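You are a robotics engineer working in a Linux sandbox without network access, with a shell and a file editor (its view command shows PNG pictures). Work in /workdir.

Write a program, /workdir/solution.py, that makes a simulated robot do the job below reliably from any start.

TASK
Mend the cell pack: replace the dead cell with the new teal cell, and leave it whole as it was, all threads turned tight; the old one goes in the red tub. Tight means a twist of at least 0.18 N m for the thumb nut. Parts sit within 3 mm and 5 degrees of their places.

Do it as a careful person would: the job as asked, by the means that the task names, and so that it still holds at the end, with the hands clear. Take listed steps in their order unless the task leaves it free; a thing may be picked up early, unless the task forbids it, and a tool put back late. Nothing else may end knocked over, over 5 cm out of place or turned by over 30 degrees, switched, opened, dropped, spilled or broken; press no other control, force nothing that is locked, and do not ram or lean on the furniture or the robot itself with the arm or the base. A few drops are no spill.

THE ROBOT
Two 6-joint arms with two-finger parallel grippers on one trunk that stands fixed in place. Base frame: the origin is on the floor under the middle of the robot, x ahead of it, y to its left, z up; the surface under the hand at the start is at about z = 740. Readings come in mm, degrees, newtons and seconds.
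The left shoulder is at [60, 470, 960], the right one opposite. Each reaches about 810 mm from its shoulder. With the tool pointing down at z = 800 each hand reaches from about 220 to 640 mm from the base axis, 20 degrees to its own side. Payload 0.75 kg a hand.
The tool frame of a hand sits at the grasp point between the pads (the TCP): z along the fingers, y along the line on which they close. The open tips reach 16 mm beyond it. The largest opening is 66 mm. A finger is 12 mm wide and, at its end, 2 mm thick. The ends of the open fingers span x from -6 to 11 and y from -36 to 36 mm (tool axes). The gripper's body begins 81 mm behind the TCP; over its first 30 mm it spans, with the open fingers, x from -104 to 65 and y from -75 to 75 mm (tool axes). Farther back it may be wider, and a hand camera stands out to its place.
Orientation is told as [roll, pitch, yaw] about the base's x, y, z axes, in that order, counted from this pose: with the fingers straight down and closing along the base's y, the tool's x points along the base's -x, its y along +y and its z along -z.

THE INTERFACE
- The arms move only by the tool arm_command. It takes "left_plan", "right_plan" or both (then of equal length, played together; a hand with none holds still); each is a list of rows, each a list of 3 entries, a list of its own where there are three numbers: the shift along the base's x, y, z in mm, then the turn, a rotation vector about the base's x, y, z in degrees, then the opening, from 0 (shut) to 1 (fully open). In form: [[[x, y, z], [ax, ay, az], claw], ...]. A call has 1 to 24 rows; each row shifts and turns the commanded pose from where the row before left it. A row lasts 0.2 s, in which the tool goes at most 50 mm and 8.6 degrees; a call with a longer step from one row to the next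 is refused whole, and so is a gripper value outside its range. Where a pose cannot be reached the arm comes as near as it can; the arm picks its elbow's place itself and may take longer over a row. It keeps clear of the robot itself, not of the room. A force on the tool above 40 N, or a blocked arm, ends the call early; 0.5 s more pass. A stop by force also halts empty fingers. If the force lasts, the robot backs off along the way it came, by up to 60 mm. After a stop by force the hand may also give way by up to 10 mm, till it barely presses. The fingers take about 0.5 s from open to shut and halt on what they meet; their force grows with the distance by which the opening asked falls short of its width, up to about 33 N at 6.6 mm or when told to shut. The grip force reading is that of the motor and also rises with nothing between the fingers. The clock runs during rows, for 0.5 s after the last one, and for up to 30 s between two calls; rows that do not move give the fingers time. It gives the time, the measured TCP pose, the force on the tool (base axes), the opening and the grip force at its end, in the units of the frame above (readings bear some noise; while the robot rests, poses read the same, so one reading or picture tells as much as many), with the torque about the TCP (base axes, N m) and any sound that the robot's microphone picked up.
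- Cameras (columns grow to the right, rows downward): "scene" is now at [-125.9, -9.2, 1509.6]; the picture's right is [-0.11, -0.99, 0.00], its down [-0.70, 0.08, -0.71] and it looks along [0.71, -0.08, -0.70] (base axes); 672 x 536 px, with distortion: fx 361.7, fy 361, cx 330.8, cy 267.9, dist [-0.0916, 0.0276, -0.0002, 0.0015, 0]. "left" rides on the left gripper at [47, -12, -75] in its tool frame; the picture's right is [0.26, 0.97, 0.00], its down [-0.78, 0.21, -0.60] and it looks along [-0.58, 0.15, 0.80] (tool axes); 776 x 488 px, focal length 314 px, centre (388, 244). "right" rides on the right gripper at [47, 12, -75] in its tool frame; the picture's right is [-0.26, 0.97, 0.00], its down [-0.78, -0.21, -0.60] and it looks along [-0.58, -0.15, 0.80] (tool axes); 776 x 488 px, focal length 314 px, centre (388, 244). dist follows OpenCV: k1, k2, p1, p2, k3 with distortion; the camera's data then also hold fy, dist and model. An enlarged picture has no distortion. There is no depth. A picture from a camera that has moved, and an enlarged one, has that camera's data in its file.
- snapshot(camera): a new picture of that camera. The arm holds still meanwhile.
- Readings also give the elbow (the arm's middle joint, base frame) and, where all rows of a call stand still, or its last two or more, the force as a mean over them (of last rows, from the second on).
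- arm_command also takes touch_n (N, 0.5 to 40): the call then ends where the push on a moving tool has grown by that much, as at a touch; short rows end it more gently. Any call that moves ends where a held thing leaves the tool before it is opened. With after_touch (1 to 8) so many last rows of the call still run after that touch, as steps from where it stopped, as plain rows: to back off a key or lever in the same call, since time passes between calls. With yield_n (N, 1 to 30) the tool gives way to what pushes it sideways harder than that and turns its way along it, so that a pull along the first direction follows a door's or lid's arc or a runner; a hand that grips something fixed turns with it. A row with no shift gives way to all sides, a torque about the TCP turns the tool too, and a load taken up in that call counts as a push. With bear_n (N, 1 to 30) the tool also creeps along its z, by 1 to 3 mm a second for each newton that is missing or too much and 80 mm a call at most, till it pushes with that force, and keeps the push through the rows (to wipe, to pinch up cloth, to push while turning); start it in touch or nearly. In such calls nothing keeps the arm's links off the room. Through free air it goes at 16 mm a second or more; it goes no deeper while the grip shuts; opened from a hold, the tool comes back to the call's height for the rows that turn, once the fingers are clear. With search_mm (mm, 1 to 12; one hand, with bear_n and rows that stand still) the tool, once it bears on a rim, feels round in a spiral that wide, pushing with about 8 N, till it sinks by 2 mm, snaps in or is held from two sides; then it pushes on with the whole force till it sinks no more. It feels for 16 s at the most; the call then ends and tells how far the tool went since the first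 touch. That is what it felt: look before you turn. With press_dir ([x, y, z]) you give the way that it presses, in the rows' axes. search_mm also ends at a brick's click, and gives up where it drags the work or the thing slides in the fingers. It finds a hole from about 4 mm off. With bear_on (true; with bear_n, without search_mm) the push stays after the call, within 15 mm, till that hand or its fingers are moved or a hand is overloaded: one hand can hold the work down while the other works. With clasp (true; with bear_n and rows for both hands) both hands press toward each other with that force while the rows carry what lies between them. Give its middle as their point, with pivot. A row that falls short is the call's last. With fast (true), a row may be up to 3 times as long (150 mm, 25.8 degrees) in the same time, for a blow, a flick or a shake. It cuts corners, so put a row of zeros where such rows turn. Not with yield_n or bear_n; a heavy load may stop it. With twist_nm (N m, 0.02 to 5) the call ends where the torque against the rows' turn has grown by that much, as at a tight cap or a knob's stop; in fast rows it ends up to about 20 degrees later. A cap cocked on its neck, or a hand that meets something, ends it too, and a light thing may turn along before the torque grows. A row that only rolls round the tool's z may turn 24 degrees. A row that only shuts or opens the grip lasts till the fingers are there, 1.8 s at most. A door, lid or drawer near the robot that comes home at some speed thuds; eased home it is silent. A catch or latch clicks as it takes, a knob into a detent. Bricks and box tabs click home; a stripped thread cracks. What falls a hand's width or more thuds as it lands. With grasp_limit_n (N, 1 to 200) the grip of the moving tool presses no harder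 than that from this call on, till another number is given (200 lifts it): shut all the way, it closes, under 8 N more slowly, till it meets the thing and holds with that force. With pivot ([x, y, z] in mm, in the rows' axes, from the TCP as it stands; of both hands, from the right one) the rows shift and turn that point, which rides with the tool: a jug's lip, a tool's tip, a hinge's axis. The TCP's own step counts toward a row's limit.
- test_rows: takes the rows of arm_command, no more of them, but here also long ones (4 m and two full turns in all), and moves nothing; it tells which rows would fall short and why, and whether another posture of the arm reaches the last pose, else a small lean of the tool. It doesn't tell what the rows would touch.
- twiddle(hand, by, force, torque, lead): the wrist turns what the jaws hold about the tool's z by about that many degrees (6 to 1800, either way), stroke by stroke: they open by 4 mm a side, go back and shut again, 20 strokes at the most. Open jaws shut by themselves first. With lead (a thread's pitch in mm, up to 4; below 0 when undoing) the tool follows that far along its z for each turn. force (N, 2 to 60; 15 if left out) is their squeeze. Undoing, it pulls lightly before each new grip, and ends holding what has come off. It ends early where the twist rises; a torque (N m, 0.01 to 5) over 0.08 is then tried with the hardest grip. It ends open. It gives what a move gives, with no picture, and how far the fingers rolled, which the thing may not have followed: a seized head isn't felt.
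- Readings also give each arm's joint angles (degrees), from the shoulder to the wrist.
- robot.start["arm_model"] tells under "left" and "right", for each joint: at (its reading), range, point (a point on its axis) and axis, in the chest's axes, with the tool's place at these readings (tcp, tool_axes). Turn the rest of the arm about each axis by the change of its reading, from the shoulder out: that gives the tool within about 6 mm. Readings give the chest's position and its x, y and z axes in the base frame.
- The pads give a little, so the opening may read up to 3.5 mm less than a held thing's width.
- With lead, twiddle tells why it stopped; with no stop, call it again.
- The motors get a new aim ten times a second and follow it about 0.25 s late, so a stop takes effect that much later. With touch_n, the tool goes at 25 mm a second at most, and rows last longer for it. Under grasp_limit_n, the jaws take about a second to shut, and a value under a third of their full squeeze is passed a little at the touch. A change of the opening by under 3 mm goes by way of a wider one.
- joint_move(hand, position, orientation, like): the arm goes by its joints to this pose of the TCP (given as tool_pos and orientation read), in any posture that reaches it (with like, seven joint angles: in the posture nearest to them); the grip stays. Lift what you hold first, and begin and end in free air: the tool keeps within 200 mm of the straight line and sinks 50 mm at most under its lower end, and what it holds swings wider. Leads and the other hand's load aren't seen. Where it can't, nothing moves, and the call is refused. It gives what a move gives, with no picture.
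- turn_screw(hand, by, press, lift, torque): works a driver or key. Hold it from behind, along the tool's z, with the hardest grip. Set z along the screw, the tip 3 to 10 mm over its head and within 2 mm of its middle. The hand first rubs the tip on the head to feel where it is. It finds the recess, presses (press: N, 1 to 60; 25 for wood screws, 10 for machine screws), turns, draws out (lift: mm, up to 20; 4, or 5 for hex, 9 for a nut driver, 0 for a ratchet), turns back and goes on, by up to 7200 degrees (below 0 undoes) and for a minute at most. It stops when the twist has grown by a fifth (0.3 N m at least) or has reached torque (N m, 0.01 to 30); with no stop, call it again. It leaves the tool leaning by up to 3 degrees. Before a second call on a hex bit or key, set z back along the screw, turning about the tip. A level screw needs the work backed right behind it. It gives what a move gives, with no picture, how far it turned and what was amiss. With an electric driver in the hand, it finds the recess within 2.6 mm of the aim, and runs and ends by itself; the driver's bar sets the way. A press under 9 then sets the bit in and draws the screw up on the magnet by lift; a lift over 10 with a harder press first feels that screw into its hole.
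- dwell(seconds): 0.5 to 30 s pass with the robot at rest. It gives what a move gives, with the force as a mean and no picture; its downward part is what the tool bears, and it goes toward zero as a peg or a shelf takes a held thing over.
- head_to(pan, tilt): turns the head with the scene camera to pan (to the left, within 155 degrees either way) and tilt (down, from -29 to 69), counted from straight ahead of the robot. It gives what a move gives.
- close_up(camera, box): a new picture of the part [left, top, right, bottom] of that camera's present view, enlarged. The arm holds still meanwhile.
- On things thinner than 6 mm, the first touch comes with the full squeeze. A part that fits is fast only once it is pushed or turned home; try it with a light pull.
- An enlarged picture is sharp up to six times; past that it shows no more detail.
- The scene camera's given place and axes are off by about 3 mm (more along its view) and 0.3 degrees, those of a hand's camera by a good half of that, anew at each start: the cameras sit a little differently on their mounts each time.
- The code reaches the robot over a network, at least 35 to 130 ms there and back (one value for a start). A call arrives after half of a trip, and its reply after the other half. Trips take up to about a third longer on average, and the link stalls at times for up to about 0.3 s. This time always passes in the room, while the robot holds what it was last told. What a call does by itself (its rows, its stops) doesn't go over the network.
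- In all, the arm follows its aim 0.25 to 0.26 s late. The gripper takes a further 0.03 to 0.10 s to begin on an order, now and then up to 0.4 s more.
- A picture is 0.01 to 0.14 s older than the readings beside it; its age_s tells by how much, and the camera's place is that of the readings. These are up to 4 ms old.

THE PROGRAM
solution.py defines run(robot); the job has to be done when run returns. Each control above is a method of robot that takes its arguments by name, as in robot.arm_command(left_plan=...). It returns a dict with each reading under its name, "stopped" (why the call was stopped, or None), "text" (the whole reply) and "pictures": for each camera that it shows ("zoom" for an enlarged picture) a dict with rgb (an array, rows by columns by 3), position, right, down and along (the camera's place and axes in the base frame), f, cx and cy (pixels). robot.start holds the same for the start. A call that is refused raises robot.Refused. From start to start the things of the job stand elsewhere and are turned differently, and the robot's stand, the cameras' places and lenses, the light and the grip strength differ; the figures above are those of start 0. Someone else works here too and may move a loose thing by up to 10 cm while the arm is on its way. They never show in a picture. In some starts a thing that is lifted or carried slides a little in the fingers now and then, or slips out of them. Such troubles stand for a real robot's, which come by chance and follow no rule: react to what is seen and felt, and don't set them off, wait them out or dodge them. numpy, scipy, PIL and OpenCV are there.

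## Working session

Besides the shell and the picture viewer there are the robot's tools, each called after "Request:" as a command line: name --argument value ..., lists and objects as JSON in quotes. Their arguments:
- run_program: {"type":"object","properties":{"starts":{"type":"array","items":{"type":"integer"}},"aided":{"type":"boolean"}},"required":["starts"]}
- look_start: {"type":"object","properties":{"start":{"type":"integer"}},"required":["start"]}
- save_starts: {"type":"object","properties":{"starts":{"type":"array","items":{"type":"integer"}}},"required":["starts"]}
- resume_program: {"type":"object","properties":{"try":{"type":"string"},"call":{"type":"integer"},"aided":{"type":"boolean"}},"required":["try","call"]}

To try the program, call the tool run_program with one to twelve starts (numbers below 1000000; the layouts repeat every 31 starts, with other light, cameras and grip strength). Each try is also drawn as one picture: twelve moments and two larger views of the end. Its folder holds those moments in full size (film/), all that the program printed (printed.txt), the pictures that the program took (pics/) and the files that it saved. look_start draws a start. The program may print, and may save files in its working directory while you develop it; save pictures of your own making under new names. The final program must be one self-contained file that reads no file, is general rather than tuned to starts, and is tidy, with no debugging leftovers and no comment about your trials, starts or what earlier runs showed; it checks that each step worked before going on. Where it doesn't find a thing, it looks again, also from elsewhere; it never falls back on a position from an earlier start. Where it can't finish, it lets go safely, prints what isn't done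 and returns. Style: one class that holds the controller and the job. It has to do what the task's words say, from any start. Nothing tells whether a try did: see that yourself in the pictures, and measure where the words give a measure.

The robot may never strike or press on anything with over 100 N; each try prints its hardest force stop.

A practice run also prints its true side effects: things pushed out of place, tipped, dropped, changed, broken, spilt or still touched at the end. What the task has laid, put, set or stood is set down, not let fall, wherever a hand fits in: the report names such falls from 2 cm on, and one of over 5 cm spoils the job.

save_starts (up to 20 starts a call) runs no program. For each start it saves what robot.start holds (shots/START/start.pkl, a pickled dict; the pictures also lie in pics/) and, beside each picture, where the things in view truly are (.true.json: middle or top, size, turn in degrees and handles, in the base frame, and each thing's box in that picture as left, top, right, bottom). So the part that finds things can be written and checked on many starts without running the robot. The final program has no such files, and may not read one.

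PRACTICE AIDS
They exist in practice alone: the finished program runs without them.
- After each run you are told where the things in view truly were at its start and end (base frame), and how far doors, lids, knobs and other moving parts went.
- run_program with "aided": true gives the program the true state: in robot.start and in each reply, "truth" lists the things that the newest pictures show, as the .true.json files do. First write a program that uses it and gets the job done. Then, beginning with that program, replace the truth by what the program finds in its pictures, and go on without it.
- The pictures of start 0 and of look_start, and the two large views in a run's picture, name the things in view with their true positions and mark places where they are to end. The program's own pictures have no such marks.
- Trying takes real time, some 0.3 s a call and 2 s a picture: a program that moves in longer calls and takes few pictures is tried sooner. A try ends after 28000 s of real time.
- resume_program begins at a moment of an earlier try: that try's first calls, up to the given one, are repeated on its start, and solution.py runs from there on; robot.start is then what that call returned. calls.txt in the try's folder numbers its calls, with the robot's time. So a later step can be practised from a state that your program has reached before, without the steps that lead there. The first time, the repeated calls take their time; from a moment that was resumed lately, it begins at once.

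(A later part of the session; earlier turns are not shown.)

```bash
cd /workdir && ./build.sh && cat src/a_geom.py src/b_models.py src/c_vision.py
```

```text
"""Mend the cell pack: swap its dead cell for the new one and screw it shut again.

The arms' readings are degrees off, so all fine work goes by sight: the outlines of simple
solid models are fitted to the pictures, and one Kalman filter holds the errors of both arms
and all cameras together with the poses of the parts.
Lengths are in mm and angles in degrees; a pose is a 4 x 4 matrix.
"""
import contextlib
import itertools
from types import SimpleNamespace

import cv2
import numpy as np
from numpy.linalg import inv, norm
from scipy.spatial import cKDTree
from scipy.spatial.transform import Rotation

TABLE = 740.0
HANDS = ("left", "right")
JOINTS = [0, 1, 3, 4, 5, 6]                              # the readings that belong to real joints
SLACK = np.array([0.18, 0.15, 0.48, 0.12, 0.2, 0.2])     # by so much a joint trails its command
SCATTER = np.array([0.1, 0.15, 0.2, 0.12, 0.15, 0.15])   # and by so much it stops at random
REBASED = [4, 4, 4, 0.7, 0.7, 1.5]                       # how roughly the aim is known after a stop
DRIFT = np.array([0.3, 0.3, 0.3, 0.1, 0.1, 0.1])         # what the calibration leaves unexplained
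FIT_FLOOR = [0.1, 0.1, 0.1, 0.05, 0.05, 0.05]            # no fit is trusted further than this
NUDGED = [7, 7, 0, 0, 0, 4]                              # so far a thing may be pushed on the table
SLIPPED = [5, 5, 3, 6, 6, 4]                             # and so far it may slide in the fingers
SPAN = 66.0                                              # the jaws' largest opening
WIDE, NARROW = 22, 10                                    # their gape beyond a thing, with and without room
TIP = 16.0                                               # the fingertips, beyond the TCP
PAD = 2.6                                                # the fingers' middle, along the tool's x
WRIST = 200.0                                            # the wrist, behind the TCP
STRETCH = 592.0                                          # the wrist stays so near to the shoulder
HANDY = 535.0                                            # fine work is done within this reach
CEILING = TABLE + 135                                    # hands and loads travel above this
MAP = np.mgrid[100:900:4, -900:900:4, TABLE:TABLE + 1].reshape(3, -1).T
MAP_SHAPE, MAP_STEP = (200, 450), 4


class Mishap(Exception):
    """A step has gone wrong and may be tried again, once the thing that is lost (if any) has been found."""

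    def __init__(self, what, lost=None):
        super().__init__(what)
        self.lost = lost


# ---------------------------------------------------------------- poses

def pose(shift=(0, 0, 0), turn=(0, 0, 0)):
    """The pose with this shift and this rotation vector."""
    result = np.eye(4)
    result[:3, :3] = cv2.Rodrigues(np.radians(np.asarray(turn, float)))[0]
    result[:3, 3] = shift
    return result


def nudge(six):
    return pose(six[:3], six[3:])


def yawed(angle, shift=(0, 0, 0)):
    return pose(shift, (0, 0, angle))


def gap(to, start):
    """The shift and the rotation vector that lead from one pose to another, in outer axes."""
    turn = Rotation.from_matrix(to[:3, :3] @ start[:3, :3].T).as_rotvec(degrees=True)
    return np.concatenate([to[:3, 3] - start[:3, 3], turn])


def own_gap(to, start):
    """The same in the axes of the starting pose."""
    return gap(inv(start) @ to, np.eye(4))


def apply(frame, points):
    return np.asarray(points, float) @ frame[:3, :3].T + frame[:3, 3]


def raised(frame, height):
    return pose((0, 0, height)) @ frame


def heading(vector):
    return np.degrees(np.arctan2(vector[1], vector[0]))


def tilt(frame):
    return np.degrees(np.arccos(np.clip(frame[2, 2], -1, 1)))


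def wrap(angle):
    return (angle + 180) % 360 - 180


def tool_at(point, yaw, lean=0):
    """The tool pointing down at a point, its fingers leaning toward the heading `yaw`."""
    return yawed(yaw, point) @ pose(turn=(0, 180 - lean, 0))


def aloft(tool, load):
    """The tool raised till its fingertips and its load (points in its frame) clear all things."""
    return raised(tool, max(CEILING - apply(tool, np.r_[[(0, 0, TIP)], load])[:, 2].min(), 0))


def excess(value, free, unit):
    """A cost that grows as a value goes beyond what is free."""
    return (np.maximum(value - free, 0) / unit) ** 2


def cheapest(options, extra):
    """Of (cost, option) pairs, the least sum of cost and extra(option), with its option."""
    best, choice = np.inf, None
    for cost, option in sorted(options, key=lambda pair: pair[0]):
        if cost > 0.8 * best:
            break
        cost += extra(option)
        if cost < best:
            best, choice = cost, option
    return best, choice


# ---------------------------------------------------------------- the parts' shapes
# A solid is a row: round or not, lowest corner, highest corner, colour. A part's origin is the
# middle of its underside; the pack's x runs along the cells and its label lies toward -y.

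COLOUR = dict(table=(165, 155, 135), plate=(88, 90, 102), tray=(58, 58, 64), label=(185, 160, 40),
              black=(42, 42, 44), steel=(135, 135, 135), teal=(30, 125, 120), brown=(85, 50, 30),
              white=(175, 170, 162), brass=(140, 105, 35), blue=(40, 52, 95), orange=(190, 95, 35),
              slot=(115, 60, 30), nut=(50, 50, 54), hole=(15, 15, 15), red=(140, 50, 48),
              wall=(95, 32, 28), stud=(95, 95, 100), vague=(0, 0, 0))
POSTS = (-96.0, 96.0)
SOCKETS = (-65.0, -39.0, -13.0, 13.0, 39.0, 65.0)
STUD_TOP, SPACER_TOP = 108.0, 62.0
THREAD = 6.4     # a nut comes free when it has risen so far
TIGHT = 0.24     # the twist, in N m, with which it is done up
STROKE = 0.91    # and it rises so far in one stroke of the wrist


def block(colour, half_x, half_y, low, high, x=0.0, y=0.0):
    return (0, x - half_x, y - half_y, low, x + half_x, y + half_y, high) + COLOUR[colour]


def drum(colour, radius, low, high, x=0.0):
    return (1, x - radius, -radius, low, x + radius, radius, high) + COLOUR[colour]


def base_shape():
    solids = [block("vague", 117, 41, 0, 5), block("plate", 115.8, 40, 5, 8.4),
              block("plate", 115.1, 39.3, 5, 9.1), block("tray", 84.8, 15.5, 9.1, 13.1),
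              block("label", 42, 7.65, 9.1, 9.2, y=-28.85)]
    for x in POSTS:
        solids += [drum("vague", 7, 9.1, 52, x), drum("white", 8, 52, 78, x), drum("vague", 4, 78, 78.05, x),
                   block("white", 6, 4.5, 52.5, 62, 0.86 * x),
                   drum("stud", 2.95, 78, 105, x), drum("vague", 3, 105, STUD_TOP, x)]
    for x in SOCKETS:
        solids += [drum("black", 12.3, 13.1, 25.1, x), drum("white", 13.6, 52.5, 62, x),
                   drum("vague", 10, 62, 62.05, x)]
    return np.array(solids)


def cell_shape(colour, x=0.0):
    return np.array([drum(colour, 9, 0, 62.9, x), drum(colour, 8.1, 1, 64.1, x), drum("table", 8.3, -0.05, 0, x),
                     drum("white", 6.45, 64.1, 64.2, x), drum("vague", 5.2, 64.2, 65, x)])


def row_shape(sockets):
    return np.concatenate([cell_shape("teal", x) for x in sockets])


def board_shape():
    return np.array([drum("brass", 7.9, 0, 10, x) for x in POSTS]
                    + [drum("vague", 3.8, -0.05, 10.05, x) for x in POSTS]
                    + [block("blue", 87, 14, 2.8, 4.3), block("brass", 87, 7, 0, 2.8), block("vague", 90, 6.9, 1, 2.9)]
                    + [block("steel", 6.3, 7, 4.3, 9.8, x, -8) for x in (22, 52)])


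def cover_shape():
    return np.array([drum("orange", 10.8, 0, 9, x) for x in POSTS]
                    + [block("orange", 87.3, 17, 0.9, 7.75), block("orange", 86.5, 16.2, 0.1, 8.55)]
                    + [block("slot", 1.5, 10, 8.55, 8.6, 9 * i) for i in range(-7, 8)])


def nut_shape():
    return np.array([drum("nut", 6, 0, 4), drum("nut", 12.7, 4, 14.4), drum("hole", 3.15, 14.4, 14.45)])


def tub_shape():
    solids = [block("red", 61, 51, 0, 4)]
    for side, (colour, low, high) in itertools.product((-1, 1), (("wall", 0, 33.8), ("red", 33.8, 33.9))):
        solids += [block(colour, 62, 2, low, high, y=50 * side), block(colour, 2, 52, low, high, 60 * side)]
    return np.array(solids)


def cloud(solids, step=4):
    """Points that fill the solids."""
    points = []
    for solid in np.asarray(solids):
        low, high = solid[1:4], solid[4:7]
        sides = [np.linspace(a, b, int((b - a) / step) + 2) for a, b in zip(low, high)]
        grid = np.stack(np.meshgrid(*sides), -1).reshape(-1, 3)
        inside = norm(grid[:, :2] - (low + high)[:2] / 2, axis=1) < (high - low)[0] / 2 + 1
        points.append(grid[inside] if solid[0] else grid)
    return np.concatenate(points)


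def kind(solids, patches, girth=0.0, pinch=0.0, step=180, falls=()):
    """A kind of thing: the patches that give it away (colour, middle, length, width), its width in the jaws,
    which close at a height and at every step round it, and the turns with which it may lie after a fall."""
    points = cloud(solids)
    rests = [pose()] + [pose(turn=turn) for turn in falls]
    return SimpleNamespace(solids=solids, points=points, patches=patches, girth=girth, pinch=pinch, step=step,
                           rests=[raised(rest, -apply(rest, points)[:, 2].min()) for rest in rests])


def grips(name, leans=(0,), step=None):
    """The tool's poses, in a thing's frame, that grip it with the fingers leaning by these angles."""
    pinch = KINDS[name].pinch
    slope = -1 / 8 if "cell" in name else 1 / 30
    return [tool_at((0, 0, pinch + slope * abs(lean)), yaw, lean) @ pose((-1.5 * ("cell" in name), 0, -10))
            for lean in leans for yaw in range(0, 360, step or KINDS[name].step)]


def off_middle(hold):
    """How far from a thing's upright axis the fingers pinch it."""
    return norm(apply(hold, (0, 0, 10))[:2])


def any_grips(name, lean):
    """The same, with the grips that take a long part off its middle or from below."""
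    shifts = [pose((x, 0, 0)) @ face for x in (0, -37, 37, -74, 74) for face in (pose(), FACE_DOWN)]
    return [shift @ grip for shift in (shifts if name in LONG else shifts[:1]) for grip in grips(name, [lean])]


def cell_kind(colour, look):
    return kind(cell_shape(colour), [(look, (0, 0, 32), 72, 19)], 16.5, 58, 15, [(0, 90, 0)])


END_FOR_END = pose((0, 0, 64), (180, 0, 0))
FACE_DOWN = pose((0, 0, 10), (180, 0, 0))
LONG = ("cover", "board")
NUTS = ("first nut", "second nut")
ROUND = NUTS + ("new cell", "dead cell")
KINDS = {
    "pack": kind(base_shape(), [((178, 105, 53), (0, 0, 95), 195, 40), ((148, 130, 52), (0, -29, 9), 84, 15)],
                 33, 91),
    "tub": kind(tub_shape(), [((125, 50, 45), (0, 0, 18), 140, 125)]),
    "new cell": cell_kind("teal", (42, 100, 92)),
    "dead cell": cell_kind("brown", (85, 58, 40)),
    "board": kind(board_shape(), [((42, 52, 85), (0, 0, 4), 174, 28), ((165, 152, 72), (0, 0, 0), 206, 16),
                                  ((235, 238, 150), (0, 0, 0), 206, 16)],
                  27.3, 4.5, falls=[(180, 0, 0)]),
    "cover": kind(cover_shape(), [((178, 105, 53), (0, 0, 5), 210, 40)], 33, 7.5),
    **dict.fromkeys(NUTS, kind(nut_shape(), [((46, 46, 48), (0, 0, 8), 35, 26)], 24, 9, 30))}

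# A finger, with y counted from its gripping edge: its straight outlines, and two hulls round it.
FINGER_LINES = np.array([[(7.97, 2.95, 14), (13.25, 14.4, -12)], [(-2.81, 0.1, 14), (-18.69, 4.57, -30)],
                         [(6.5, -0.04, 16), (-1, -0.08, 16)]])
FINGER_HULLS = [np.array([(7.6, 0, 16), (7.6, 2.1, 16), (-2.1, 0, 16), (19, 5.5, -38.5), (18.6, 26, -38.5),
                          (-33, 8.5, -70), (-33, 24, -70), (20, 7, -70), (20, 24, -70)]),
                np.array([(x, y, z) for y in (6, 24.5)
                          for x, z in ((19, -38.5), (26.5, -45), (29, -51), (27, -57), (21, -62))])]

FINGER = np.concatenate([np.linspace(a, b, 8) for hull in FINGER_HULLS for a, b in zip(hull, np.roll(hull, 3, 0))])
PALM = np.r_[cloud([block("black", 67, 75, -81, -81, -37)], 8)[::2],
             cloud([block("black", 67, 75, -111, -96, -37), block("black", 16, 30, -100, -68, 52),
                    block("black", 35, 40, -WRIST, -111)], 16)]
JOINT = cloud([drum("black", 40, -35, 35)], 20)


def on_fingers(points, opening):
    """Points of a finger, in the tool's frame, for either finger."""
    return [(points + (0, opening / 2, 0)) * (1, side, 1) for side in (-1, 1)]


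def fingers_at(tool, opening):
    return apply(tool, np.concatenate(on_fingers(FINGER, opening)))


# ---------------------------------------------------------------- outlines in pictures

def pixels(view, points):
    """Where points, given in the camera's frame, lie in its picture."""
    return view.centre + view.f * points[..., :2] / np.maximum(points[..., 2:], 1)


def sight_lines(view, spots):
    return np.c_[(spots - view.centre) / view.f, np.ones(len(spots))]


def sample(image, spots):
    grid = spots.reshape(len(spots), -1, 2).astype(np.float32)
    values = cv2.remap(image, grid, None, cv2.INTER_LINEAR, borderMode=cv2.BORDER_REPLICATE)
    return values.reshape(spots.shape[:-1] + image.shape[2:])


def in_sight(view, points):
    """Which points lie within the picture and not behind the robot itself."""
    spots = pixels(view, points)
    seen = (points[:, 2] > 20) & (spots > 3).all(1) & (spots < np.array(view.hidden.shape[::-1]) - 4).all(1)
    seen[seen] = ~view.hidden[spots[seen, 1].astype(int), spots[seen, 0].astype(int)]
    return seen


def cast(bodies, rays):
    """How far along each ray from the camera the first of the bodies lies, and its colour."""
    depth = np.full(len(rays), np.inf)
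    colour = np.tile(np.array(COLOUR["table"], float), (len(rays), 1))
    for frame, solids in bodies:
        eye, ways = inv(frame)[:3, 3], rays @ frame[:3, :3]
        ways = np.where(np.abs(ways) < 1e-9, 1e-9, ways)
        low, high = solids[:, 1:4] - eye, solids[:, 4:7] - eye
        a, b = low.min(0) / ways, high.max(0) / ways
        close = np.flatnonzero(np.minimum(a, b).max(1) <= np.maximum(a, b).min(1))
        ways, near, far = ways[close], -np.inf, np.inf
        for axis in range(3):
            a, b = low[:, axis] / ways[:, axis, None], high[:, axis] / ways[:, axis, None]
            near, far = np.maximum(near, np.minimum(a, b)), np.minimum(far, np.maximum(a, b))
        middle, radius = (low + high)[:, :2] / 2, (high - low)[:, 0] / 2
        flat = (ways[:, :2] ** 2).sum(1, keepdims=True)
        along = ways[:, :2] @ middle.T / flat
        square = along ** 2 - ((middle ** 2).sum(1) - radius ** 2) / flat
        half, is_round = np.sqrt(np.maximum(square, 0)), solids[:, 0] > 0
        near = np.where(is_round, np.where(square > 0, np.maximum(near, along - half), np.inf), near)
        far = np.where(is_round, np.minimum(far, along + half), far)
        hits = np.where((near <= far) & (near > 0), near, np.inf)
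        first = hits.min(1) < depth[close]
        depth[close[first]] = hits.min(1)[first]
        colour[close[first]] = solids[hits.argmin(1)[first], 7:]
    return depth, colour


def solid_edges(solid, eye, step):
    """Points along a solid's edges and contours, as fractions of its size, with their directions."""
    size = solid[4:7] - solid[1:4]
    levels = (0, 1) if size[2] > 0.3 else (1,)

    def spaced(length):
        count = int(length / step + 0.5)
        return (np.arange(count) + 0.5) / max(count, 1)

    def line(axis, corner):
        direction = np.eye(3)[axis]
        along = spaced(size[axis])[:, None]
        return np.array(corner) + along * direction, 0 * along + direction

    if not solid[0]:
        return ([line(0, (0, side, z)) for side in (0, 1) for z in levels]
                + [line(1, (side, 0, z)) for side in (0, 1) for z in levels]
                + [line(2, (x, y, 0)) for x in (0, 1) for y in (0, 1)])
    angle = spaced(max(np.pi * size[0], 8 * step)) * 2 * np.pi
    cos, sin = np.cos(angle), np.sin(angle)
    edges = [(np.stack([0.5 + cos / 2, 0.5 + sin / 2, 0 * cos + z], 1), np.stack([-sin, cos, 0 * cos], 1))
             for z in levels]
    toward = eye[:2] - (solid[1:3] + solid[4:6]) / 2
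    if norm(toward) > size[0] / 2:
        for side in (-1, 1):
            angle = np.arctan2(toward[1], toward[0]) + side * np.arccos(size[0] / 2 / norm(toward))
            edges.append(line(2, (0.5 + np.cos(angle) / 2, 0.5 + np.sin(angle) / 2, 0)))
    return edges


def across(view, frame, points, directions):
    """Unit normals, in the picture, of edges through these points."""
    run = pixels(view, apply(frame, points + 0.1 * directions)) - pixels(view, apply(frame, points))
    return run[:, ::-1] * (-1, 1) / (norm(run, axis=1, keepdims=True) + 1e-12)


def colour_key(before, after):
    """Weights under which the step from one colour to the other reads 1; hue counts most."""
    change = np.log(after + 40.0) - np.log(before + 40.0)
    key = change - 0.75 * change.mean(1, keepdims=True)
    return key / np.maximum((key * change).sum(1, keepdims=True), 0.01)


def outline(view, frame, own, others, spacing):
    """The colour edges that should show of a part that lies at `frame` before the camera.

    `own` lists its bodies, as (pose in the part, solids); `others` those that may hide or back it.
    """
    points, directions = [], []
    for place, solids in own:
        eye = inv(frame @ place)[:3, 3]
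        for solid in solids:
            low, high = solid[1:4], solid[4:7]
            step = spacing * max(norm((low + high) / 2 - eye), 40) / view.f
            shares, runs = map(np.concatenate, zip(*solid_edges(solid, eye, step)))
            points.append(apply(place, low + shares * (high - low)))
            directions.append(runs @ place[:3, :3].T)
    points, directions = np.concatenate(points), np.concatenate(directions)
    bodies = [(frame @ place, solids) for place, solids in own] + others
    ahead = apply(frame, points)
    seen = in_sight(view, ahead)
    seen[seen] = (1 - cast(bodies, ahead[seen])[0]) * norm(ahead[seen], axis=1) < 0.4
    points, spots = points[seen], pixels(view, ahead[seen])
    normals = across(view, frame, points, directions[seen])
    a, b, c, d = (cast(bodies, sight_lines(view, spots + side * normals))[1] for side in (-2.5, -0.5, 0.5, 2.5))
    plain = (a == b).all(1) & (c == d).all(1) & (b != c).any(1) & b.any(1) & c.any(1)
    return SimpleNamespace(points=points[plain], normals=normals[plain], keys=colour_key(b[plain], c[plain]))


def find_edges(view, frame, marks, reach):
    """For each mark of an outline, the matching edge within so many pixels, and whether there is one."""
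    spots, normals = pixels(view, apply(frame, marks.points)), marks.normals
    steps = np.arange(-reach - 1.5, reach + 1.6, 0.5)
    probe = spots[:, None] + steps[:, None] * normals[:, None]
    beside = (normals[:, ::-1] * (-1, 1))[:, None]
    colours = sum(sample(view.smooth, probe + side * beside) for side in (-1.5, 0, 1.5)) / 3
    profile = (np.log(colours + 40) * marks.keys[:, None]).sum(2)
    slope, steps = profile[:, 4:] - profile[:, :-4], steps[2:-2]
    inner = slope[:, 1:-1]
    peaks = (inner >= slope[:, :-2]) & (inner > slope[:, 2:]) & (inner > 0.12)
    merit = peaks * np.minimum(inner, 0.5) * np.exp(-(steps[1:-1] / reach) ** 2)
    rows, best = np.arange(len(spots)), merit.argmax(1) + 1
    # The logarithm shifts an edge toward its dark side, so the plain colours place it.
    profile = (colours * (marks.keys / (colours[rows, best + 2] + 40))[:, None]).sum(2)
    slope = profile[:, 4:] - profile[:, :-4]
    for _ in range(2):
        here = slope[rows, best]
        best = np.clip(best + (slope[rows, best + 1] > here) - (slope[rows, best - 1] > here), 1, len(steps) - 2)
    a, b, c = slope[rows, best - 1], slope[rows, best], slope[rows, best + 1]
    offset = steps[best] + 0.5 * np.clip(0.5 * (a - c) / np.minimum(a - 2 * b + c, -1e-6), -0.5, 0.5)
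    return spots + offset[:, None] * normals, merit.max(1) > 0


def pixel_rates(view, frame, points, normals):
    """How fast each point crosses its edge in the picture as the part shifts and turns."""
    ahead = apply(frame, points)
    depth = ahead[:, 2:]
    rate = view.f * np.c_[normals / depth, -(normals * ahead[:, :2]).sum(1, keepdims=True) / depth ** 2]
    rate = rate @ frame[:3, :3]
    return np.c_[rate, np.radians(np.cross(points, rate))]


def rough_fit(view, frame, marks, doubt, blur, random):
    """Search at random, from blurred to sharp, for the pose whose outline fits best."""
    variances, axes = np.linalg.eigh(doubt)
    root = axes * np.sqrt(np.abs(variances))
    tries, scale, count = np.zeros((1, 6)), 1.0, 2500
    logs = np.log(view.smooth + 40)
    while True:
        image = cv2.GaussianBlur(logs, (0, 0), blur)
        tries = np.r_[tries, random.choice(tries, count) + scale * random.normal(size=(count, 6)) @ root.T]
        turns = Rotation.from_rotvec(tries[:, 3:], degrees=True).as_matrix()
        spots = pixels(view, apply(frame, marks.points @ turns.transpose(0, 2, 1) + tries[:, None, :3]))
        step = sample(image, spots + blur * marks.normals) - sample(image, spots - blur * marks.normals)
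        merit = np.clip((step * marks.keys).sum(2), -0.1, 0.4).mean(1)
        tries = tries[np.argsort(-merit)[:10]]
        if blur < 1.8:
            return frame @ nudge(tries[0])
        blur, scale, count = blur * 0.6, scale * 0.4, 700


def fine_fit(view, frame, trace, expected, doubt):
    """Draw an outline onto the edges near it. `trace` gives the outline for a pose."""
    prior = inv(doubt)
    for reach in (6, 4, 2.5):
        marks = trace(frame, 5)
        if len(marks.points) < 12:
            return None
        edges, found = find_edges(view, frame, marks, reach)
        points, normals, edges = marks.points[found], marks.normals[found], edges[found]
        for _ in range(5):
            miss = ((pixels(view, apply(frame, points)) - edges) * normals).sum(1)
            rates = pixel_rates(view, frame, points, normals)
            weights = 0.25 / (1 + (miss / (reach / 3)) ** 2) ** 2
            knowledge = rates.T @ (rates * weights[:, None])
            pull = rates.T @ (weights * miss) + prior @ own_gap(frame, expected)
            frame = frame @ nudge(-np.linalg.solve(knowledge + prior, pull))
    matched = int((np.abs(miss) < 1.2).sum())
    return SimpleNamespace(frame=frame, knowledge=knowledge, share=matched / len(found),
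                           merit=matched ** 2 / len(found), doubt=doubt)


def fit(view, expected, doubts, trace):
    """The best fit of an outline near the expected pose, or None if too little of it shows.

    As long as the fit is poor, the search widens from one of these covariances to the next.
    """
    marks = trace(expected, 8)
    if len(marks.points) < 8:
        return None
    rates = pixel_rates(view, expected, marks.points, marks.normals)
    random = np.random.default_rng(0)
    some = random.permutation(len(marks.points))[:200]
    marks = SimpleNamespace(points=marks.points[some], normals=marks.normals[some], keys=marks.keys[some])
    best = fine_fit(view, expected, trace, expected, doubts[0])
    for doubt in doubts:
        unsure = np.sqrt(np.mean(((rates @ doubt) * rates).sum(1)))
        for _ in range(4 if unsure > 5 else 1):
            if best and best.share > 0.93:
                return best
            start = rough_fit(view, expected, marks, doubt, np.clip(unsure / 3, 2, 8), random)
            other = fine_fit(view, start, trace, expected, doubt)
            if other and (not best or other.merit > best.merit * (1 if doubt is doubts[0] else 1.15)):
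                best = other
    return best


# ---------------------------------------------------------------- colours in pictures

def morph(mask, operation, radius):
    disc = cv2.getStructuringElement(cv2.MORPH_ELLIPSE, (2 * radius + 1, 2 * radius + 1))
    return cv2.morphologyEx(mask.astype(np.float32), operation, disc)


def silhouette(view, shapes, margin):
    """Where the hulls of these sets of points, given in the camera's frame, cover its picture."""
    mask = np.zeros(view.smooth.shape[:2], np.uint8)
    for points in shapes:
        if points[:, 2].min() > 1:
            cv2.fillConvexPoly(mask, cv2.convexHull(pixels(view, points).round().astype(np.int32)), 1)
    return morph(mask, cv2.MORPH_DILATE, margin) > 0


def larger(mask, area):
    """The pieces of a mask that have more pixels than this."""
    _, labels, stats, _ = cv2.connectedComponentsWithStats(mask.astype(np.uint8), connectivity=4)
    return (stats[labels, cv2.CC_STAT_AREA] > area) & (labels > 0)


def coloured(view, colour):
    """Where the picture has this colour, once its brightest parts are taken for white."""
    balanced = view.smooth * 190 / np.percentile(view.smooth, 98, axis=(0, 1))
    tones = np.log((balanced + 10) / (np.array(colour) + 10))
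    shade = tones.mean(2)
    unlike = np.hypot(norm(tones - shade[..., None], axis=2), 0.3 * shade)
    return (unlike < 0.12 + 0.4 * np.std(np.log(np.array(colour) + 10))) & ~view.hidden


def blobs(mask):
    """The pixels of each piece of a mask."""
    mask = morph(morph(mask, cv2.MORPH_CLOSE, 2), cv2.MORPH_OPEN, 1)
    count, labels = cv2.connectedComponents(larger(mask, 40).astype(np.uint8))
    return [np.argwhere(labels == label)[:, ::-1] for label in range(1, count)]
```

```bash
cd /workdir && cat src/d_state.py src/d_then_find.py
```

```text
class Mender:
    """The controller and the job."""

    def __init__(self, robot):
        self.robot = robot
        self.reading = robot.start
        self.state, self.doubt, self.slots = np.zeros(0), np.zeros((0, 0)), {}
        self.things = {}
        self.arms = {}
        self.head = None                    # the head camera's latest whole picture
        self.ground = self.unseen = None    # where the table is free, and where it lies hidden
        self.clutter = None                 # what else may stand on it
        self.reserved = {}                  # the places kept free for the long parts
        self.home = None                    # where the pack was found
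        self.main = None                    # the hand that works on the pack
        self.places = {"board": pose((0, 0, 78)), "cover": pose((0, 0, 88)),
                       **{nut: pose((x, 0, 97)) for nut, x in zip(NUTS, POSTS)}}
        self.forget("scene", [4, 4, 6, 0.35, 0.35, 0.35])
        for hand in HANDS:
            self.add_arm(hand)

    # ------------------------------------------------------------ what is known

    def forget(self, key, spread):
        """Make a part of the filter's state unknown to within this spread, adding it if it is new."""
        if key not in self.slots:
            self.slots[key] = np.arange(len(spread)) + len(self.state)
            self.state = np.pad(self.state, (0, len(spread)))
            self.doubt = np.pad(self.doubt, (0, len(spread)))
        slot = self.slots[key]
        self.state[slot] = self.doubt[slot] = self.doubt[:, slot] = 0
        self.loosen(key, spread)

    def covariance(self, key, spread):
        """A thing's spread is given in the base's axes."""
        axes = np.kron(np.eye(2), self.where(key)[:3, :3]) if key in self.things else np.eye(len(spread))
        return axes.T * np.square(spread) @ axes

    def loosen(self, key, spread):
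        """Grow less sure of a part of the state."""
        self.doubt[np.ix_(self.slots[key], self.slots[key])] += self.covariance(key, spread)

    def add_arm(self, hand):
        start = self.robot.start
        model = start["arm_model"][hand]
        chest = pose(start["chest position"])
        chest[:3, :3] = np.array(start["chest axes"]).T
        tool = pose(model["tcp"])
        tool[:3, :3] = Rotation.from_matrix(np.array(model["tool_axes"]).T).as_matrix()
        axes = np.array(model["axis"])[JOINTS] @ chest[:3, :3].T
        zero = np.array(model["at"])[JOINTS]
        self.arms[hand] = arm = SimpleNamespace(
            axes=axes / norm(axes, axis=1, keepdims=True), points=apply(chest, np.array(model["point"])[JOINTS]),
            shoulder=apply(chest, model["point"][1]), limits=np.array(model["range"])[JOINTS],
            zero=zero, tool=chest @ tool, angles=zero, aim=zero, offset=np.zeros(6), claw=1.0,
            unsure=np.diag(np.square([0.5] * 6 + REBASED)),
            sense=-np.sign(axes[0, 2]), sent=raised(tool_at(start[hand + "_tool_pos"], 0), 10),
            mount=inv(self.read_tool(hand)) @ self.camera_pose(start["pictures"][hand]))
        self.forget((hand, "joints"), [2, 1.5, 2, 4, 3, 3])
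        self.forget((hand, "sag"), [0.5, 0.5, 0.3, 0.3])
        self.forget((hand, "stand"), [1, 1, 1.5, 0.2, 0.2, 0.01])
        self.forget((hand, "mount"), [2, 2, 2, 0.2, 0.2, 0.2])
        self.forget((hand, "drift"), DRIFT)
        # The joints' errors turn the hand by degrees, but shift it by millimetres only.
        rates = self.rates(lambda: self.where(hand))[:3]
        shared = self.doubt @ rates.T
        self.doubt -= shared @ inv(rates @ shared + 36 * np.eye(3)) @ shared.T

    def read_tool(self, hand):
        tool = pose(self.reading[hand + "_tool_pos"])
        tool[:3, :3] = Rotation.from_euler("xyz", self.reading[hand + "_orientation"], degrees=True).as_matrix()
        return tool @ pose(turn=(0, 180, 0))

    @staticmethod
    def camera_pose(picture):
        camera = pose(picture["position"])
        axes = np.array([picture["right"], picture["down"], picture["along"]]).T
        camera[:3, :3] = Rotation.from_matrix(axes).as_matrix()
        return camera

    def chain(self, hand, angles):
        """The tool's pose by the robot's own model, and its rates for each joint."""
        arm = self.arms[hand]
        link, axes, points = np.eye(4), [], []
        for axis, point, angle in zip(arm.axes, arm.points, angles - arm.zero):
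            axes.append(link[:3, :3] @ axis)
            points.append(apply(link, point))
            joint = pose(turn=axis * angle)
            joint[:3, 3] = point - joint[:3, :3] @ point
            link = link @ joint
        tool, axes = link @ arm.tool, np.array(axes)
        return tool, np.hstack([np.radians(np.cross(axes, tool[:3, 3] - points)), axes]).T

    def true_tool(self, hand, angles):
        """Where the tool truly is at these readings, and its rates for each joint."""
        errors = {key: self.state[self.slots[hand, key]] for key in ("joints", "sag", "stand", "drift")}
        levers = np.degrees(self.chain(hand, angles)[1][2, 1:5]) / (400, 400, 200, 200)
        tool, rates = self.chain(hand, angles + errors["joints"] + np.r_[0, errors["sag"] * levers, 0])
        shoulder = self.arms[hand].shoulder
        return pose(shoulder) @ nudge(errors["stand"]) @ pose(-shoulder) @ tool @ nudge(errors["drift"]), rates

    def where(self, name):
        """The pose of a hand or a thing."""
        if name is None:
            return np.eye(4)
        if name in HANDS:
            return self.true_tool(name, self.arms[name].angles)[0]
        thing = self.things[name]
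        return self.where(thing.on) @ thing.pose @ nudge(self.state[self.slots[name]])

    def note(self, name, on, place, spread, solids=None):
        """Record that a thing is on the table (None), on the pack or in a hand, at a pose relative to it."""
        self.things[name] = SimpleNamespace(on=on, pose=place, solids=KINDS[name].solids if solids is None else solids)
        self.forget(name, spread)

    def hand_over(self, name, to, spread):
        self.note(name, to, inv(self.where(to)) @ self.where(name), spread)

    def held(self, hand):
        return next((name for name, thing in self.things.items() if thing.on == hand), None)

    def off_place(self, name):
        """How far a part is from its place on the pack."""
        return own_gap(self.where(name), self.where("pack") @ self.places[name])

    def rates(self, measure):
        """How a pose changes, in its own axes, with each number of the state."""
        back, rates = inv(measure()), np.zeros((6, len(self.state)))
        for i in range(len(self.state)):
            self.state[i] += 1e-3
            change = back @ measure()
            self.state[i] -= 1e-3
            rates[:3, i] = change[:3, 3] * 1e3
            rates[3:, i] = np.degrees([change[2, 1], change[0, 2], change[1, 0]]) * 1e3
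        return rates

    # ------------------------------------------------------------ looking

    def look(self, camera, box=None):
        """A picture, made ready for fitting."""
        if box is None:
            picture = self.robot.snapshot(camera=camera)["pictures"][camera]
        else:
            picture = self.robot.close_up(camera=camera, box=[int(side) for side in box])["pictures"]["zoom"]
        return self.make_view(camera, picture)

    def zoom(self, point, width):
        """An enlarged picture from the head, so many mm wide at this point."""
        head = self.head
        ahead = apply(inv(self.camera_pose(head)), point)
        lens = np.array([[head["f"], 0, head["cx"]], [0, head.get("fy", head["f"]), head["cy"]], [0, 0, 1]])
        bend = np.array(head.get("dist", [0] * 5), float)
        spot = cv2.projectPoints(ahead[None], np.zeros(3), np.zeros(3), lens, bend)[0][0, 0]
        size = np.array(head["rgb"].shape[1::-1])
        half = size / 2 * np.clip(head["f"] * width / norm(ahead) / size[0], 1 / 6, 1)
        spot = np.clip(spot, half, size - half)
        return self.look("scene", np.r_[spot - half, spot + half])

    def turn_head(self, pan, down):
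        self.take(self.robot.head_to(pan=float(pan), tilt=float(down)))
        self.head = self.robot.snapshot(camera="scene")["pictures"]["scene"]
        self.loosen("scene", [1, 1, 1, 0.1, 0.1, 0.1])

    def make_view(self, camera, picture):
        view = SimpleNamespace(camera=camera, given=self.camera_pose(picture), f=picture["f"],
                               centre=np.array([picture["cx"], picture["cy"]]) - 0.5,
                               smooth=cv2.GaussianBlur(np.asarray(picture["rgb"], np.float32), (0, 0), 0.8))
        if "dist" in picture:
            lens = np.array([[view.f, 0, view.centre[0]], [0, picture["fy"], view.centre[1]], [0, 0, 1]])
            ideal = np.array([[view.f, 0, view.centre[0]], [0, view.f, view.centre[1]], [0, 0, 1]])
            view.smooth = cv2.undistort(view.smooth, lens, np.array(picture["dist"], float), None, ideal)
        shapes = []
        for hand in HANDS:
            tool, opening = self.where(hand), self.reading[hand + "_opening"]
            shapes += [apply(tool, finger) for hull in FINGER_HULLS for finger in on_fingers(hull, opening)]
            if hand != camera:
                forearm = np.r_[apply(tool, (0, 0, -WRIST)) + JOINT, self.reading[hand + "_elbow"] + JOINT]
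                shapes += [apply(tool, PALM), forearm]
        view.hidden = silhouette(view, [apply(inv(self.eye(view)), shape) for shape in shapes], 6)
        return view

    def eye(self, view):
        """The true pose of the camera that has just taken this view."""
        if view.camera == "scene":
            return view.given @ nudge(self.state[self.slots["scene"]])
        hand = view.camera
        return self.where(hand) @ nudge(self.state[self.slots[hand, "mount"]]) @ self.arms[hand].mount

    def learn(self, view, name, trace, least, stray=None):
        """Fit an outline; if at least this share of it matches, the state takes the result in.

        `stray` is the spread by which the thing may have been moved unnoticed.
        """
        def measure():
            return inv(self.eye(view)) @ self.where(name)

        rates = self.rates(measure)
        floor = np.diag(np.square(FIT_FLOOR))
        doubts = [rates @ self.doubt @ rates.T + floor]
        doubts += [doubts[0] + self.covariance(name, stray)] if stray else []
        result = fit(view, measure(), doubts, trace) or SimpleNamespace(merit=0, share=0)
        if result.share < least:
            return result
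        if result.doubt is not doubts[0]:
            self.loosen(name, stray)
        shared, doubt = self.doubt @ rates.T, result.doubt
        gain, kept = shared @ inv(doubt), floor @ inv(doubt) @ own_gap(result.frame, measure())
        for _ in range(3):
            self.state += shared @ np.linalg.solve(doubt - 0.99 * floor, own_gap(result.frame, measure()) - kept)
        self.doubt -= gain @ (doubt - inv(inv(doubt) + result.knowledge)) @ gain.T
        self.doubt = (self.doubt + self.doubt.T) / 2
        return result

    def tracer(self, view, name):
        """A function that gives the outline of a thing, with all that is on it, for a pose and spacing."""
        back, eye = inv(self.where(name)), inv(self.eye(view))
        own, others = [], []
        for other, thing in self.things.items():
            if name in (other, thing.on):
                own.append((back @ self.where(other), thing.solids))
            else:
                others.append((eye @ self.where(other), thing.solids))
        return lambda frame, spacing: outline(view, frame, own, others, spacing)

    def see(self, view, name, least=0.5, stray=None):
        """Whether the thing shows near where it is expected; what is known of it is brought up to date."""
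        return self.learn(view, name, self.tracer(view, name), least, stray).share >= least

    def see_fingers(self, view):
        """Learn from the fingers' outlines how the camera sits on the hand."""
        opening = self.reading[view.camera + "_opening"]
        lines = np.concatenate(on_fingers(FINGER_LINES, opening))
        insides = np.repeat(on_fingers(np.array([PAD, 3, 0]), opening), 20 * len(FINGER_LINES), 0)
        points = np.concatenate([np.linspace(a, b, 20) for a, b in lines])
        directions = np.repeat(lines[:, 1] - lines[:, 0], 20, 0)
        keys = colour_key(np.array([COLOUR["black"]]), np.array([COLOUR["steel"]])).repeat(len(points), 0)

        def trace(frame, _):
            normals = across(view, frame, points, directions)
            outward = pixels(view, apply(frame, points)) - pixels(view, apply(frame, insides))
            normals *= np.sign((normals * outward).sum(1, keepdims=True))
            return SimpleNamespace(points=points, normals=normals, keys=keys)

        self.learn(view, view.camera, trace, 0.7)


    # ------------------------------------------------------------ finding

    def covered(self, view, names, margin):
        """Where these things cover the picture."""
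        frames = {name: inv(self.eye(view)) @ self.where(name) for name in names}
        return silhouette(view, [apply(frame, cloud([solid], 4 if solid[0] else 300))
                                 for name, frame in frames.items() for solid in self.things[name].solids], margin)

    def guesses(self, view, name):
        """For each patch of a thing's colour and size, the poses that it may have; the likeliest first."""
        eye, found = self.eye(view), []
        lookalikes = {"pack", "good cells", *NUTS} - {name} if name in ROUND else ()
        unexplained = ~self.covered(view, lookalikes, 2)
        for rank, (colour, middle, length, width) in enumerate(KINDS[name].patches):
            for spots in blobs(coloured(view, colour) & unexplained):
                rays, poses, misfit = sight_lines(view, spots) @ eye[:3, :3].T, [], np.inf
                for rest in KINDS[name].rests:
                    at = apply(rest, middle)
                    flat = eye[:2, 3] + rays[:, :2] * (TABLE + at[2] - eye[2, 3]) / np.minimum(rays[:, 2:], -0.01)
                    centre, sides, angle = cv2.minAreaRect(flat.astype(np.float32))
                    angle += 90 * (sides[1] > sides[0])
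                    turns = (0, 90) if name == "tub" else (0, 180)
                    poses += [yawed(angle + turn, centre + (TABLE,)) @ pose(-at * (1, 1, 0)) @ rest for turn in turns]
                    misfit = norm(np.log((np.sort(sides) + 1) / (width, length)))
                if misfit < 0.75 and 200 < poses[0][0, 3] < 850:
                    found.append((misfit + 0.5 * rank, poses))
        return [poses for _, poses in sorted(found, key=lambda guess: guess[0])]

    def recognise(self, view, name, poses, before):
        """Whether a thing shows near one of these poses, from two sides once a hand is calibrated.

        Of poses that fit alike, it is taken to have the one that is level and turned as it was before.
        """
        slant = 3 if name in LONG else 1
        spread = [7, 7, 0.01, 0.01, 0.01, 5] if name in ("pack", "tub") else [7, 7, 4, slant, slant, 5]
        liking = [1 + 0.4 * abs(place[2, 2]) + 0.1 * place[:, 0] @ before[:, 0] for place in poses]
        merits, shares = np.zeros((2, len(poses)))
        if view.camera == "scene":
            view = self.zoom(poses[0][:3, 3] + (0, 0, 30), 330)
        for side in range(2 if self.main else 1):
            view = self.look_at(self.main, poses[0][:3, 3], 60) if side else view
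            for i, place in enumerate(poses):
                self.note(name, None, place, spread)
                result = self.learn(view, name, self.tracer(view, name), np.inf)
                merits[i], shares[i] = merits[i] + result.merit * result.share, result.share
            if shares.max() < 0.55:
                return False
        self.note(name, None, poses[np.argmax(merits * liking)], spread)
        return self.see(view, name, 0.55)

    def search(self, name, point):
        """Pictures to seek a thing in: of the point where a small one was, from the head, from the hands."""
        if self.main and name in ROUND:
            yield self.look_at(self.main, point)
        for pan, width in ((10, 1150), (0, 700), (32, 700), (-25, 1150)):
            self.make_way()
            self.turn_head(pan, 50)
            yield self.zoom(apply(self.camera_pose(self.head), (0, 0, 1000)), width)
        for hand, bearing in itertools.product(HANDS, (20, 45, 0, 65)):
            shoulder = self.arms[hand].shoulder
            yield self.look_at(hand, apply(yawed(-bearing * np.sign(shoulder[1]), shoulder), (520, 0, 0)))

    def is_on_pack(self, name):
        """Whether a part is seen at, or a little above, its place on the pack."""
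        if norm(self.off_place(name)[:2]) > (90 if name in LONG else 40):
            return False
        self.note(name, None, pose(), [1] * 6)
        view = self.look_at(self.main, apply(self.where("pack"), self.places[name][:3, 3]))
        self.see(view, "pack", stray=NUDGED)
        self.note(name, "pack", self.places[name], [0.5, 0.5, 2, 0.5, 0.5, 0.5])
        return self.see(view, name, 0.7, [6, 6, 8, 4, 4, 4] if name in LONG else [1, 1, 8, 1, 3, 1])

    def tub_is_filled(self):
        """Whether something yellower than the tub shows within its rim, to the head or else to the hand."""
        def shows(view):
            if not self.see(view, "tub", stray=NUDGED):
                return False
            rim = apply(inv(self.eye(view)) @ self.where("tub"), cloud([block("red", 57, 47, 34, 34)], 300))
            _, green, blue = np.log(cv2.GaussianBlur(view.smooth, (0, 0), 2)[silhouette(view, [rim], 0)] + 10).T
            return np.mean(green - blue > np.median(green - blue) + 0.18) > 0.01

        self.make_way()
        point = self.where("tub")[:3, 3]
        return shows(self.zoom(point, 330)) or shows(self.look_at(self.main, point))

    def find(self, name):
        """Find a thing where it belongs, or else search the table for it."""
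        before = self.where(name) if self.main else np.zeros((4, 4))
        if name == "dead cell" and self.tub_is_filled():
            del self.things[name]
        elif not (name in self.places and self.is_on_pack(name)
                  or any(self.recognise(view, name, poses, before) for view in self.search(name, before[:3, 3])
                         for poses in self.guesses(view, name)[:4])):
            raise RuntimeError("the %s is nowhere to be seen" % name)

    def on_map(self, view, image, height=0):
        """What a picture has at each square of the map, so far above the table."""
        ahead = apply(inv(self.eye(view)), MAP + (0, 0, height))
        seen, values = in_sight(view, ahead), np.zeros((len(MAP),) + image.shape[2:], image.dtype)
        values[seen] = image[tuple(pixels(view, ahead[seen]).round().astype(int).T[::-1])]
        return values

    def bare_table(self, view):
        """Where a picture shows bare table or known things, where it shows known things, and where it is even."""
        logs = np.log(view.smooth + 10)
        even = morph(logs.mean(2), cv2.MORPH_GRADIENT, 1) < 0.07
        known = self.covered(view, self.things, 6)
        around = (norm(MAP - self.where("pack")[:3, 3], axis=1) < 170) & self.on_map(view, even & ~known)
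        tones = cv2.GaussianBlur(logs - np.median(self.on_map(view, logs)[around], 0), (0, 0), 1)
        bare = even & (norm(tones - tones.mean(2, keepdims=True), axis=2) < 0.065) & (tones.mean(2) > -0.6)
        return larger(morph(~larger(~(bare | known), 90), cv2.MORPH_OPEN, 2), 3000), known, even

    def map_table(self):
        """Map from the head where the table is free or hidden, and how high all else on it can be."""
        view = self.zoom(self.where("pack")[:3, 3], 1200)
        bare, known, even = self.bare_table(view)
        self.ground = self.on_map(view, bare)
        self.unseen = self.on_map(view, known) & (self.obstacles().query(MAP, distance_upper_bound=15)[0] > 14)
        level = bare | larger(morph(~larger(~even, 90), cv2.MORPH_OPEN, 10), 5000)
        standing, points = np.ones(len(MAP), bool), []
        for height in range(0, 260, 10):
            standing &= self.on_map(view, ~level, height)
            points.append(MAP[standing] + (0, 0, height))
        self.clutter = cKDTree(np.concatenate(points))

    def map_hidden(self, view):
        bare, known, _ = self.bare_table(view)
        self.unseen &= ~self.on_map(view, bare & ~known)

    def tealness(self, view):
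        """For each socket, the evidence that its cell is teal."""
        eye = inv(self.eye(view))
        bodies = [(eye @ self.where(name), thing.solids) for name, thing in self.things.items()]
        scores = []
        for x in SOCKETS:
            axis = apply(eye @ self.where("pack"), np.linspace((x, 0, 0), (x, 0, 78), 80))
            depth, colour = cast(bodies, axis)
            hits = apply(inv(eye @ self.where("pack")), axis * np.minimum(depth, 2)[:, None])
            shows = in_sight(view, axis) & (colour == COLOUR["teal"]).all(1) & (np.abs(hits[:, 0] - x) < 10)
            red, green, _ = np.log(sample(view.smooth, pixels(view, axis)) + 10).T
            scores.append(list((green - red)[shows]))
        return scores

    def confirm(self, view, name):
        """Bring the place of a thing up to date, and give how far it was off. The head looks if this view fails."""
        before, stray, least = self.where(name), NUDGED, 0.5
        if self.things[name].on == "pack":
            self.confirm(view, "pack")
            stray, least = [1, 1, 4, 1, 2, 0], 0.4
        else:
            self.loosen(name, [1, 1, 0, 0, 0, 0.5])
        seen = self.see(view, name, least, stray) or self.see(self.zoom(before[:3, 3], 400), name, least, stray)
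        shift = norm(gap(self.where(name), before)[:3])
        if not seen or shift > 18 and self.things[name].on is None:
            raise Mishap("the %s is not where it was" % name, name)
        return shift

    def check_grip(self, view, name):
        """Measure how a thing now sits in the fingers; whether it was seen there."""
        self.loosen(name, [1, 1, 1, 2, 2, 2])
        return self.see(view, name, 0.45, SLIPPED)

    def check_poles(self, view, name):
        """Make sure of the end taken for a lying cell's top: only the plus end has a teal shoulder."""
        cell = inv(self.eye(view)) @ self.where(name)
        shoulder = [apply(cell @ yawed(heading(inv(cell)[:3, 3]) + side * angle), (7.5, 0, 64))
                    for side in (-1, 1) for angle in range(95, 126, 5)]
        red, green, _ = np.log(sample(view.smooth, pixels(view, np.array(shoulder))) + 10).T
        if np.mean(green - red) < 0.25:
            self.note(name, None, self.where(name) @ END_FOR_END, [1] * 6)
            raise Mishap("the %s lies the other way round" % name)
```

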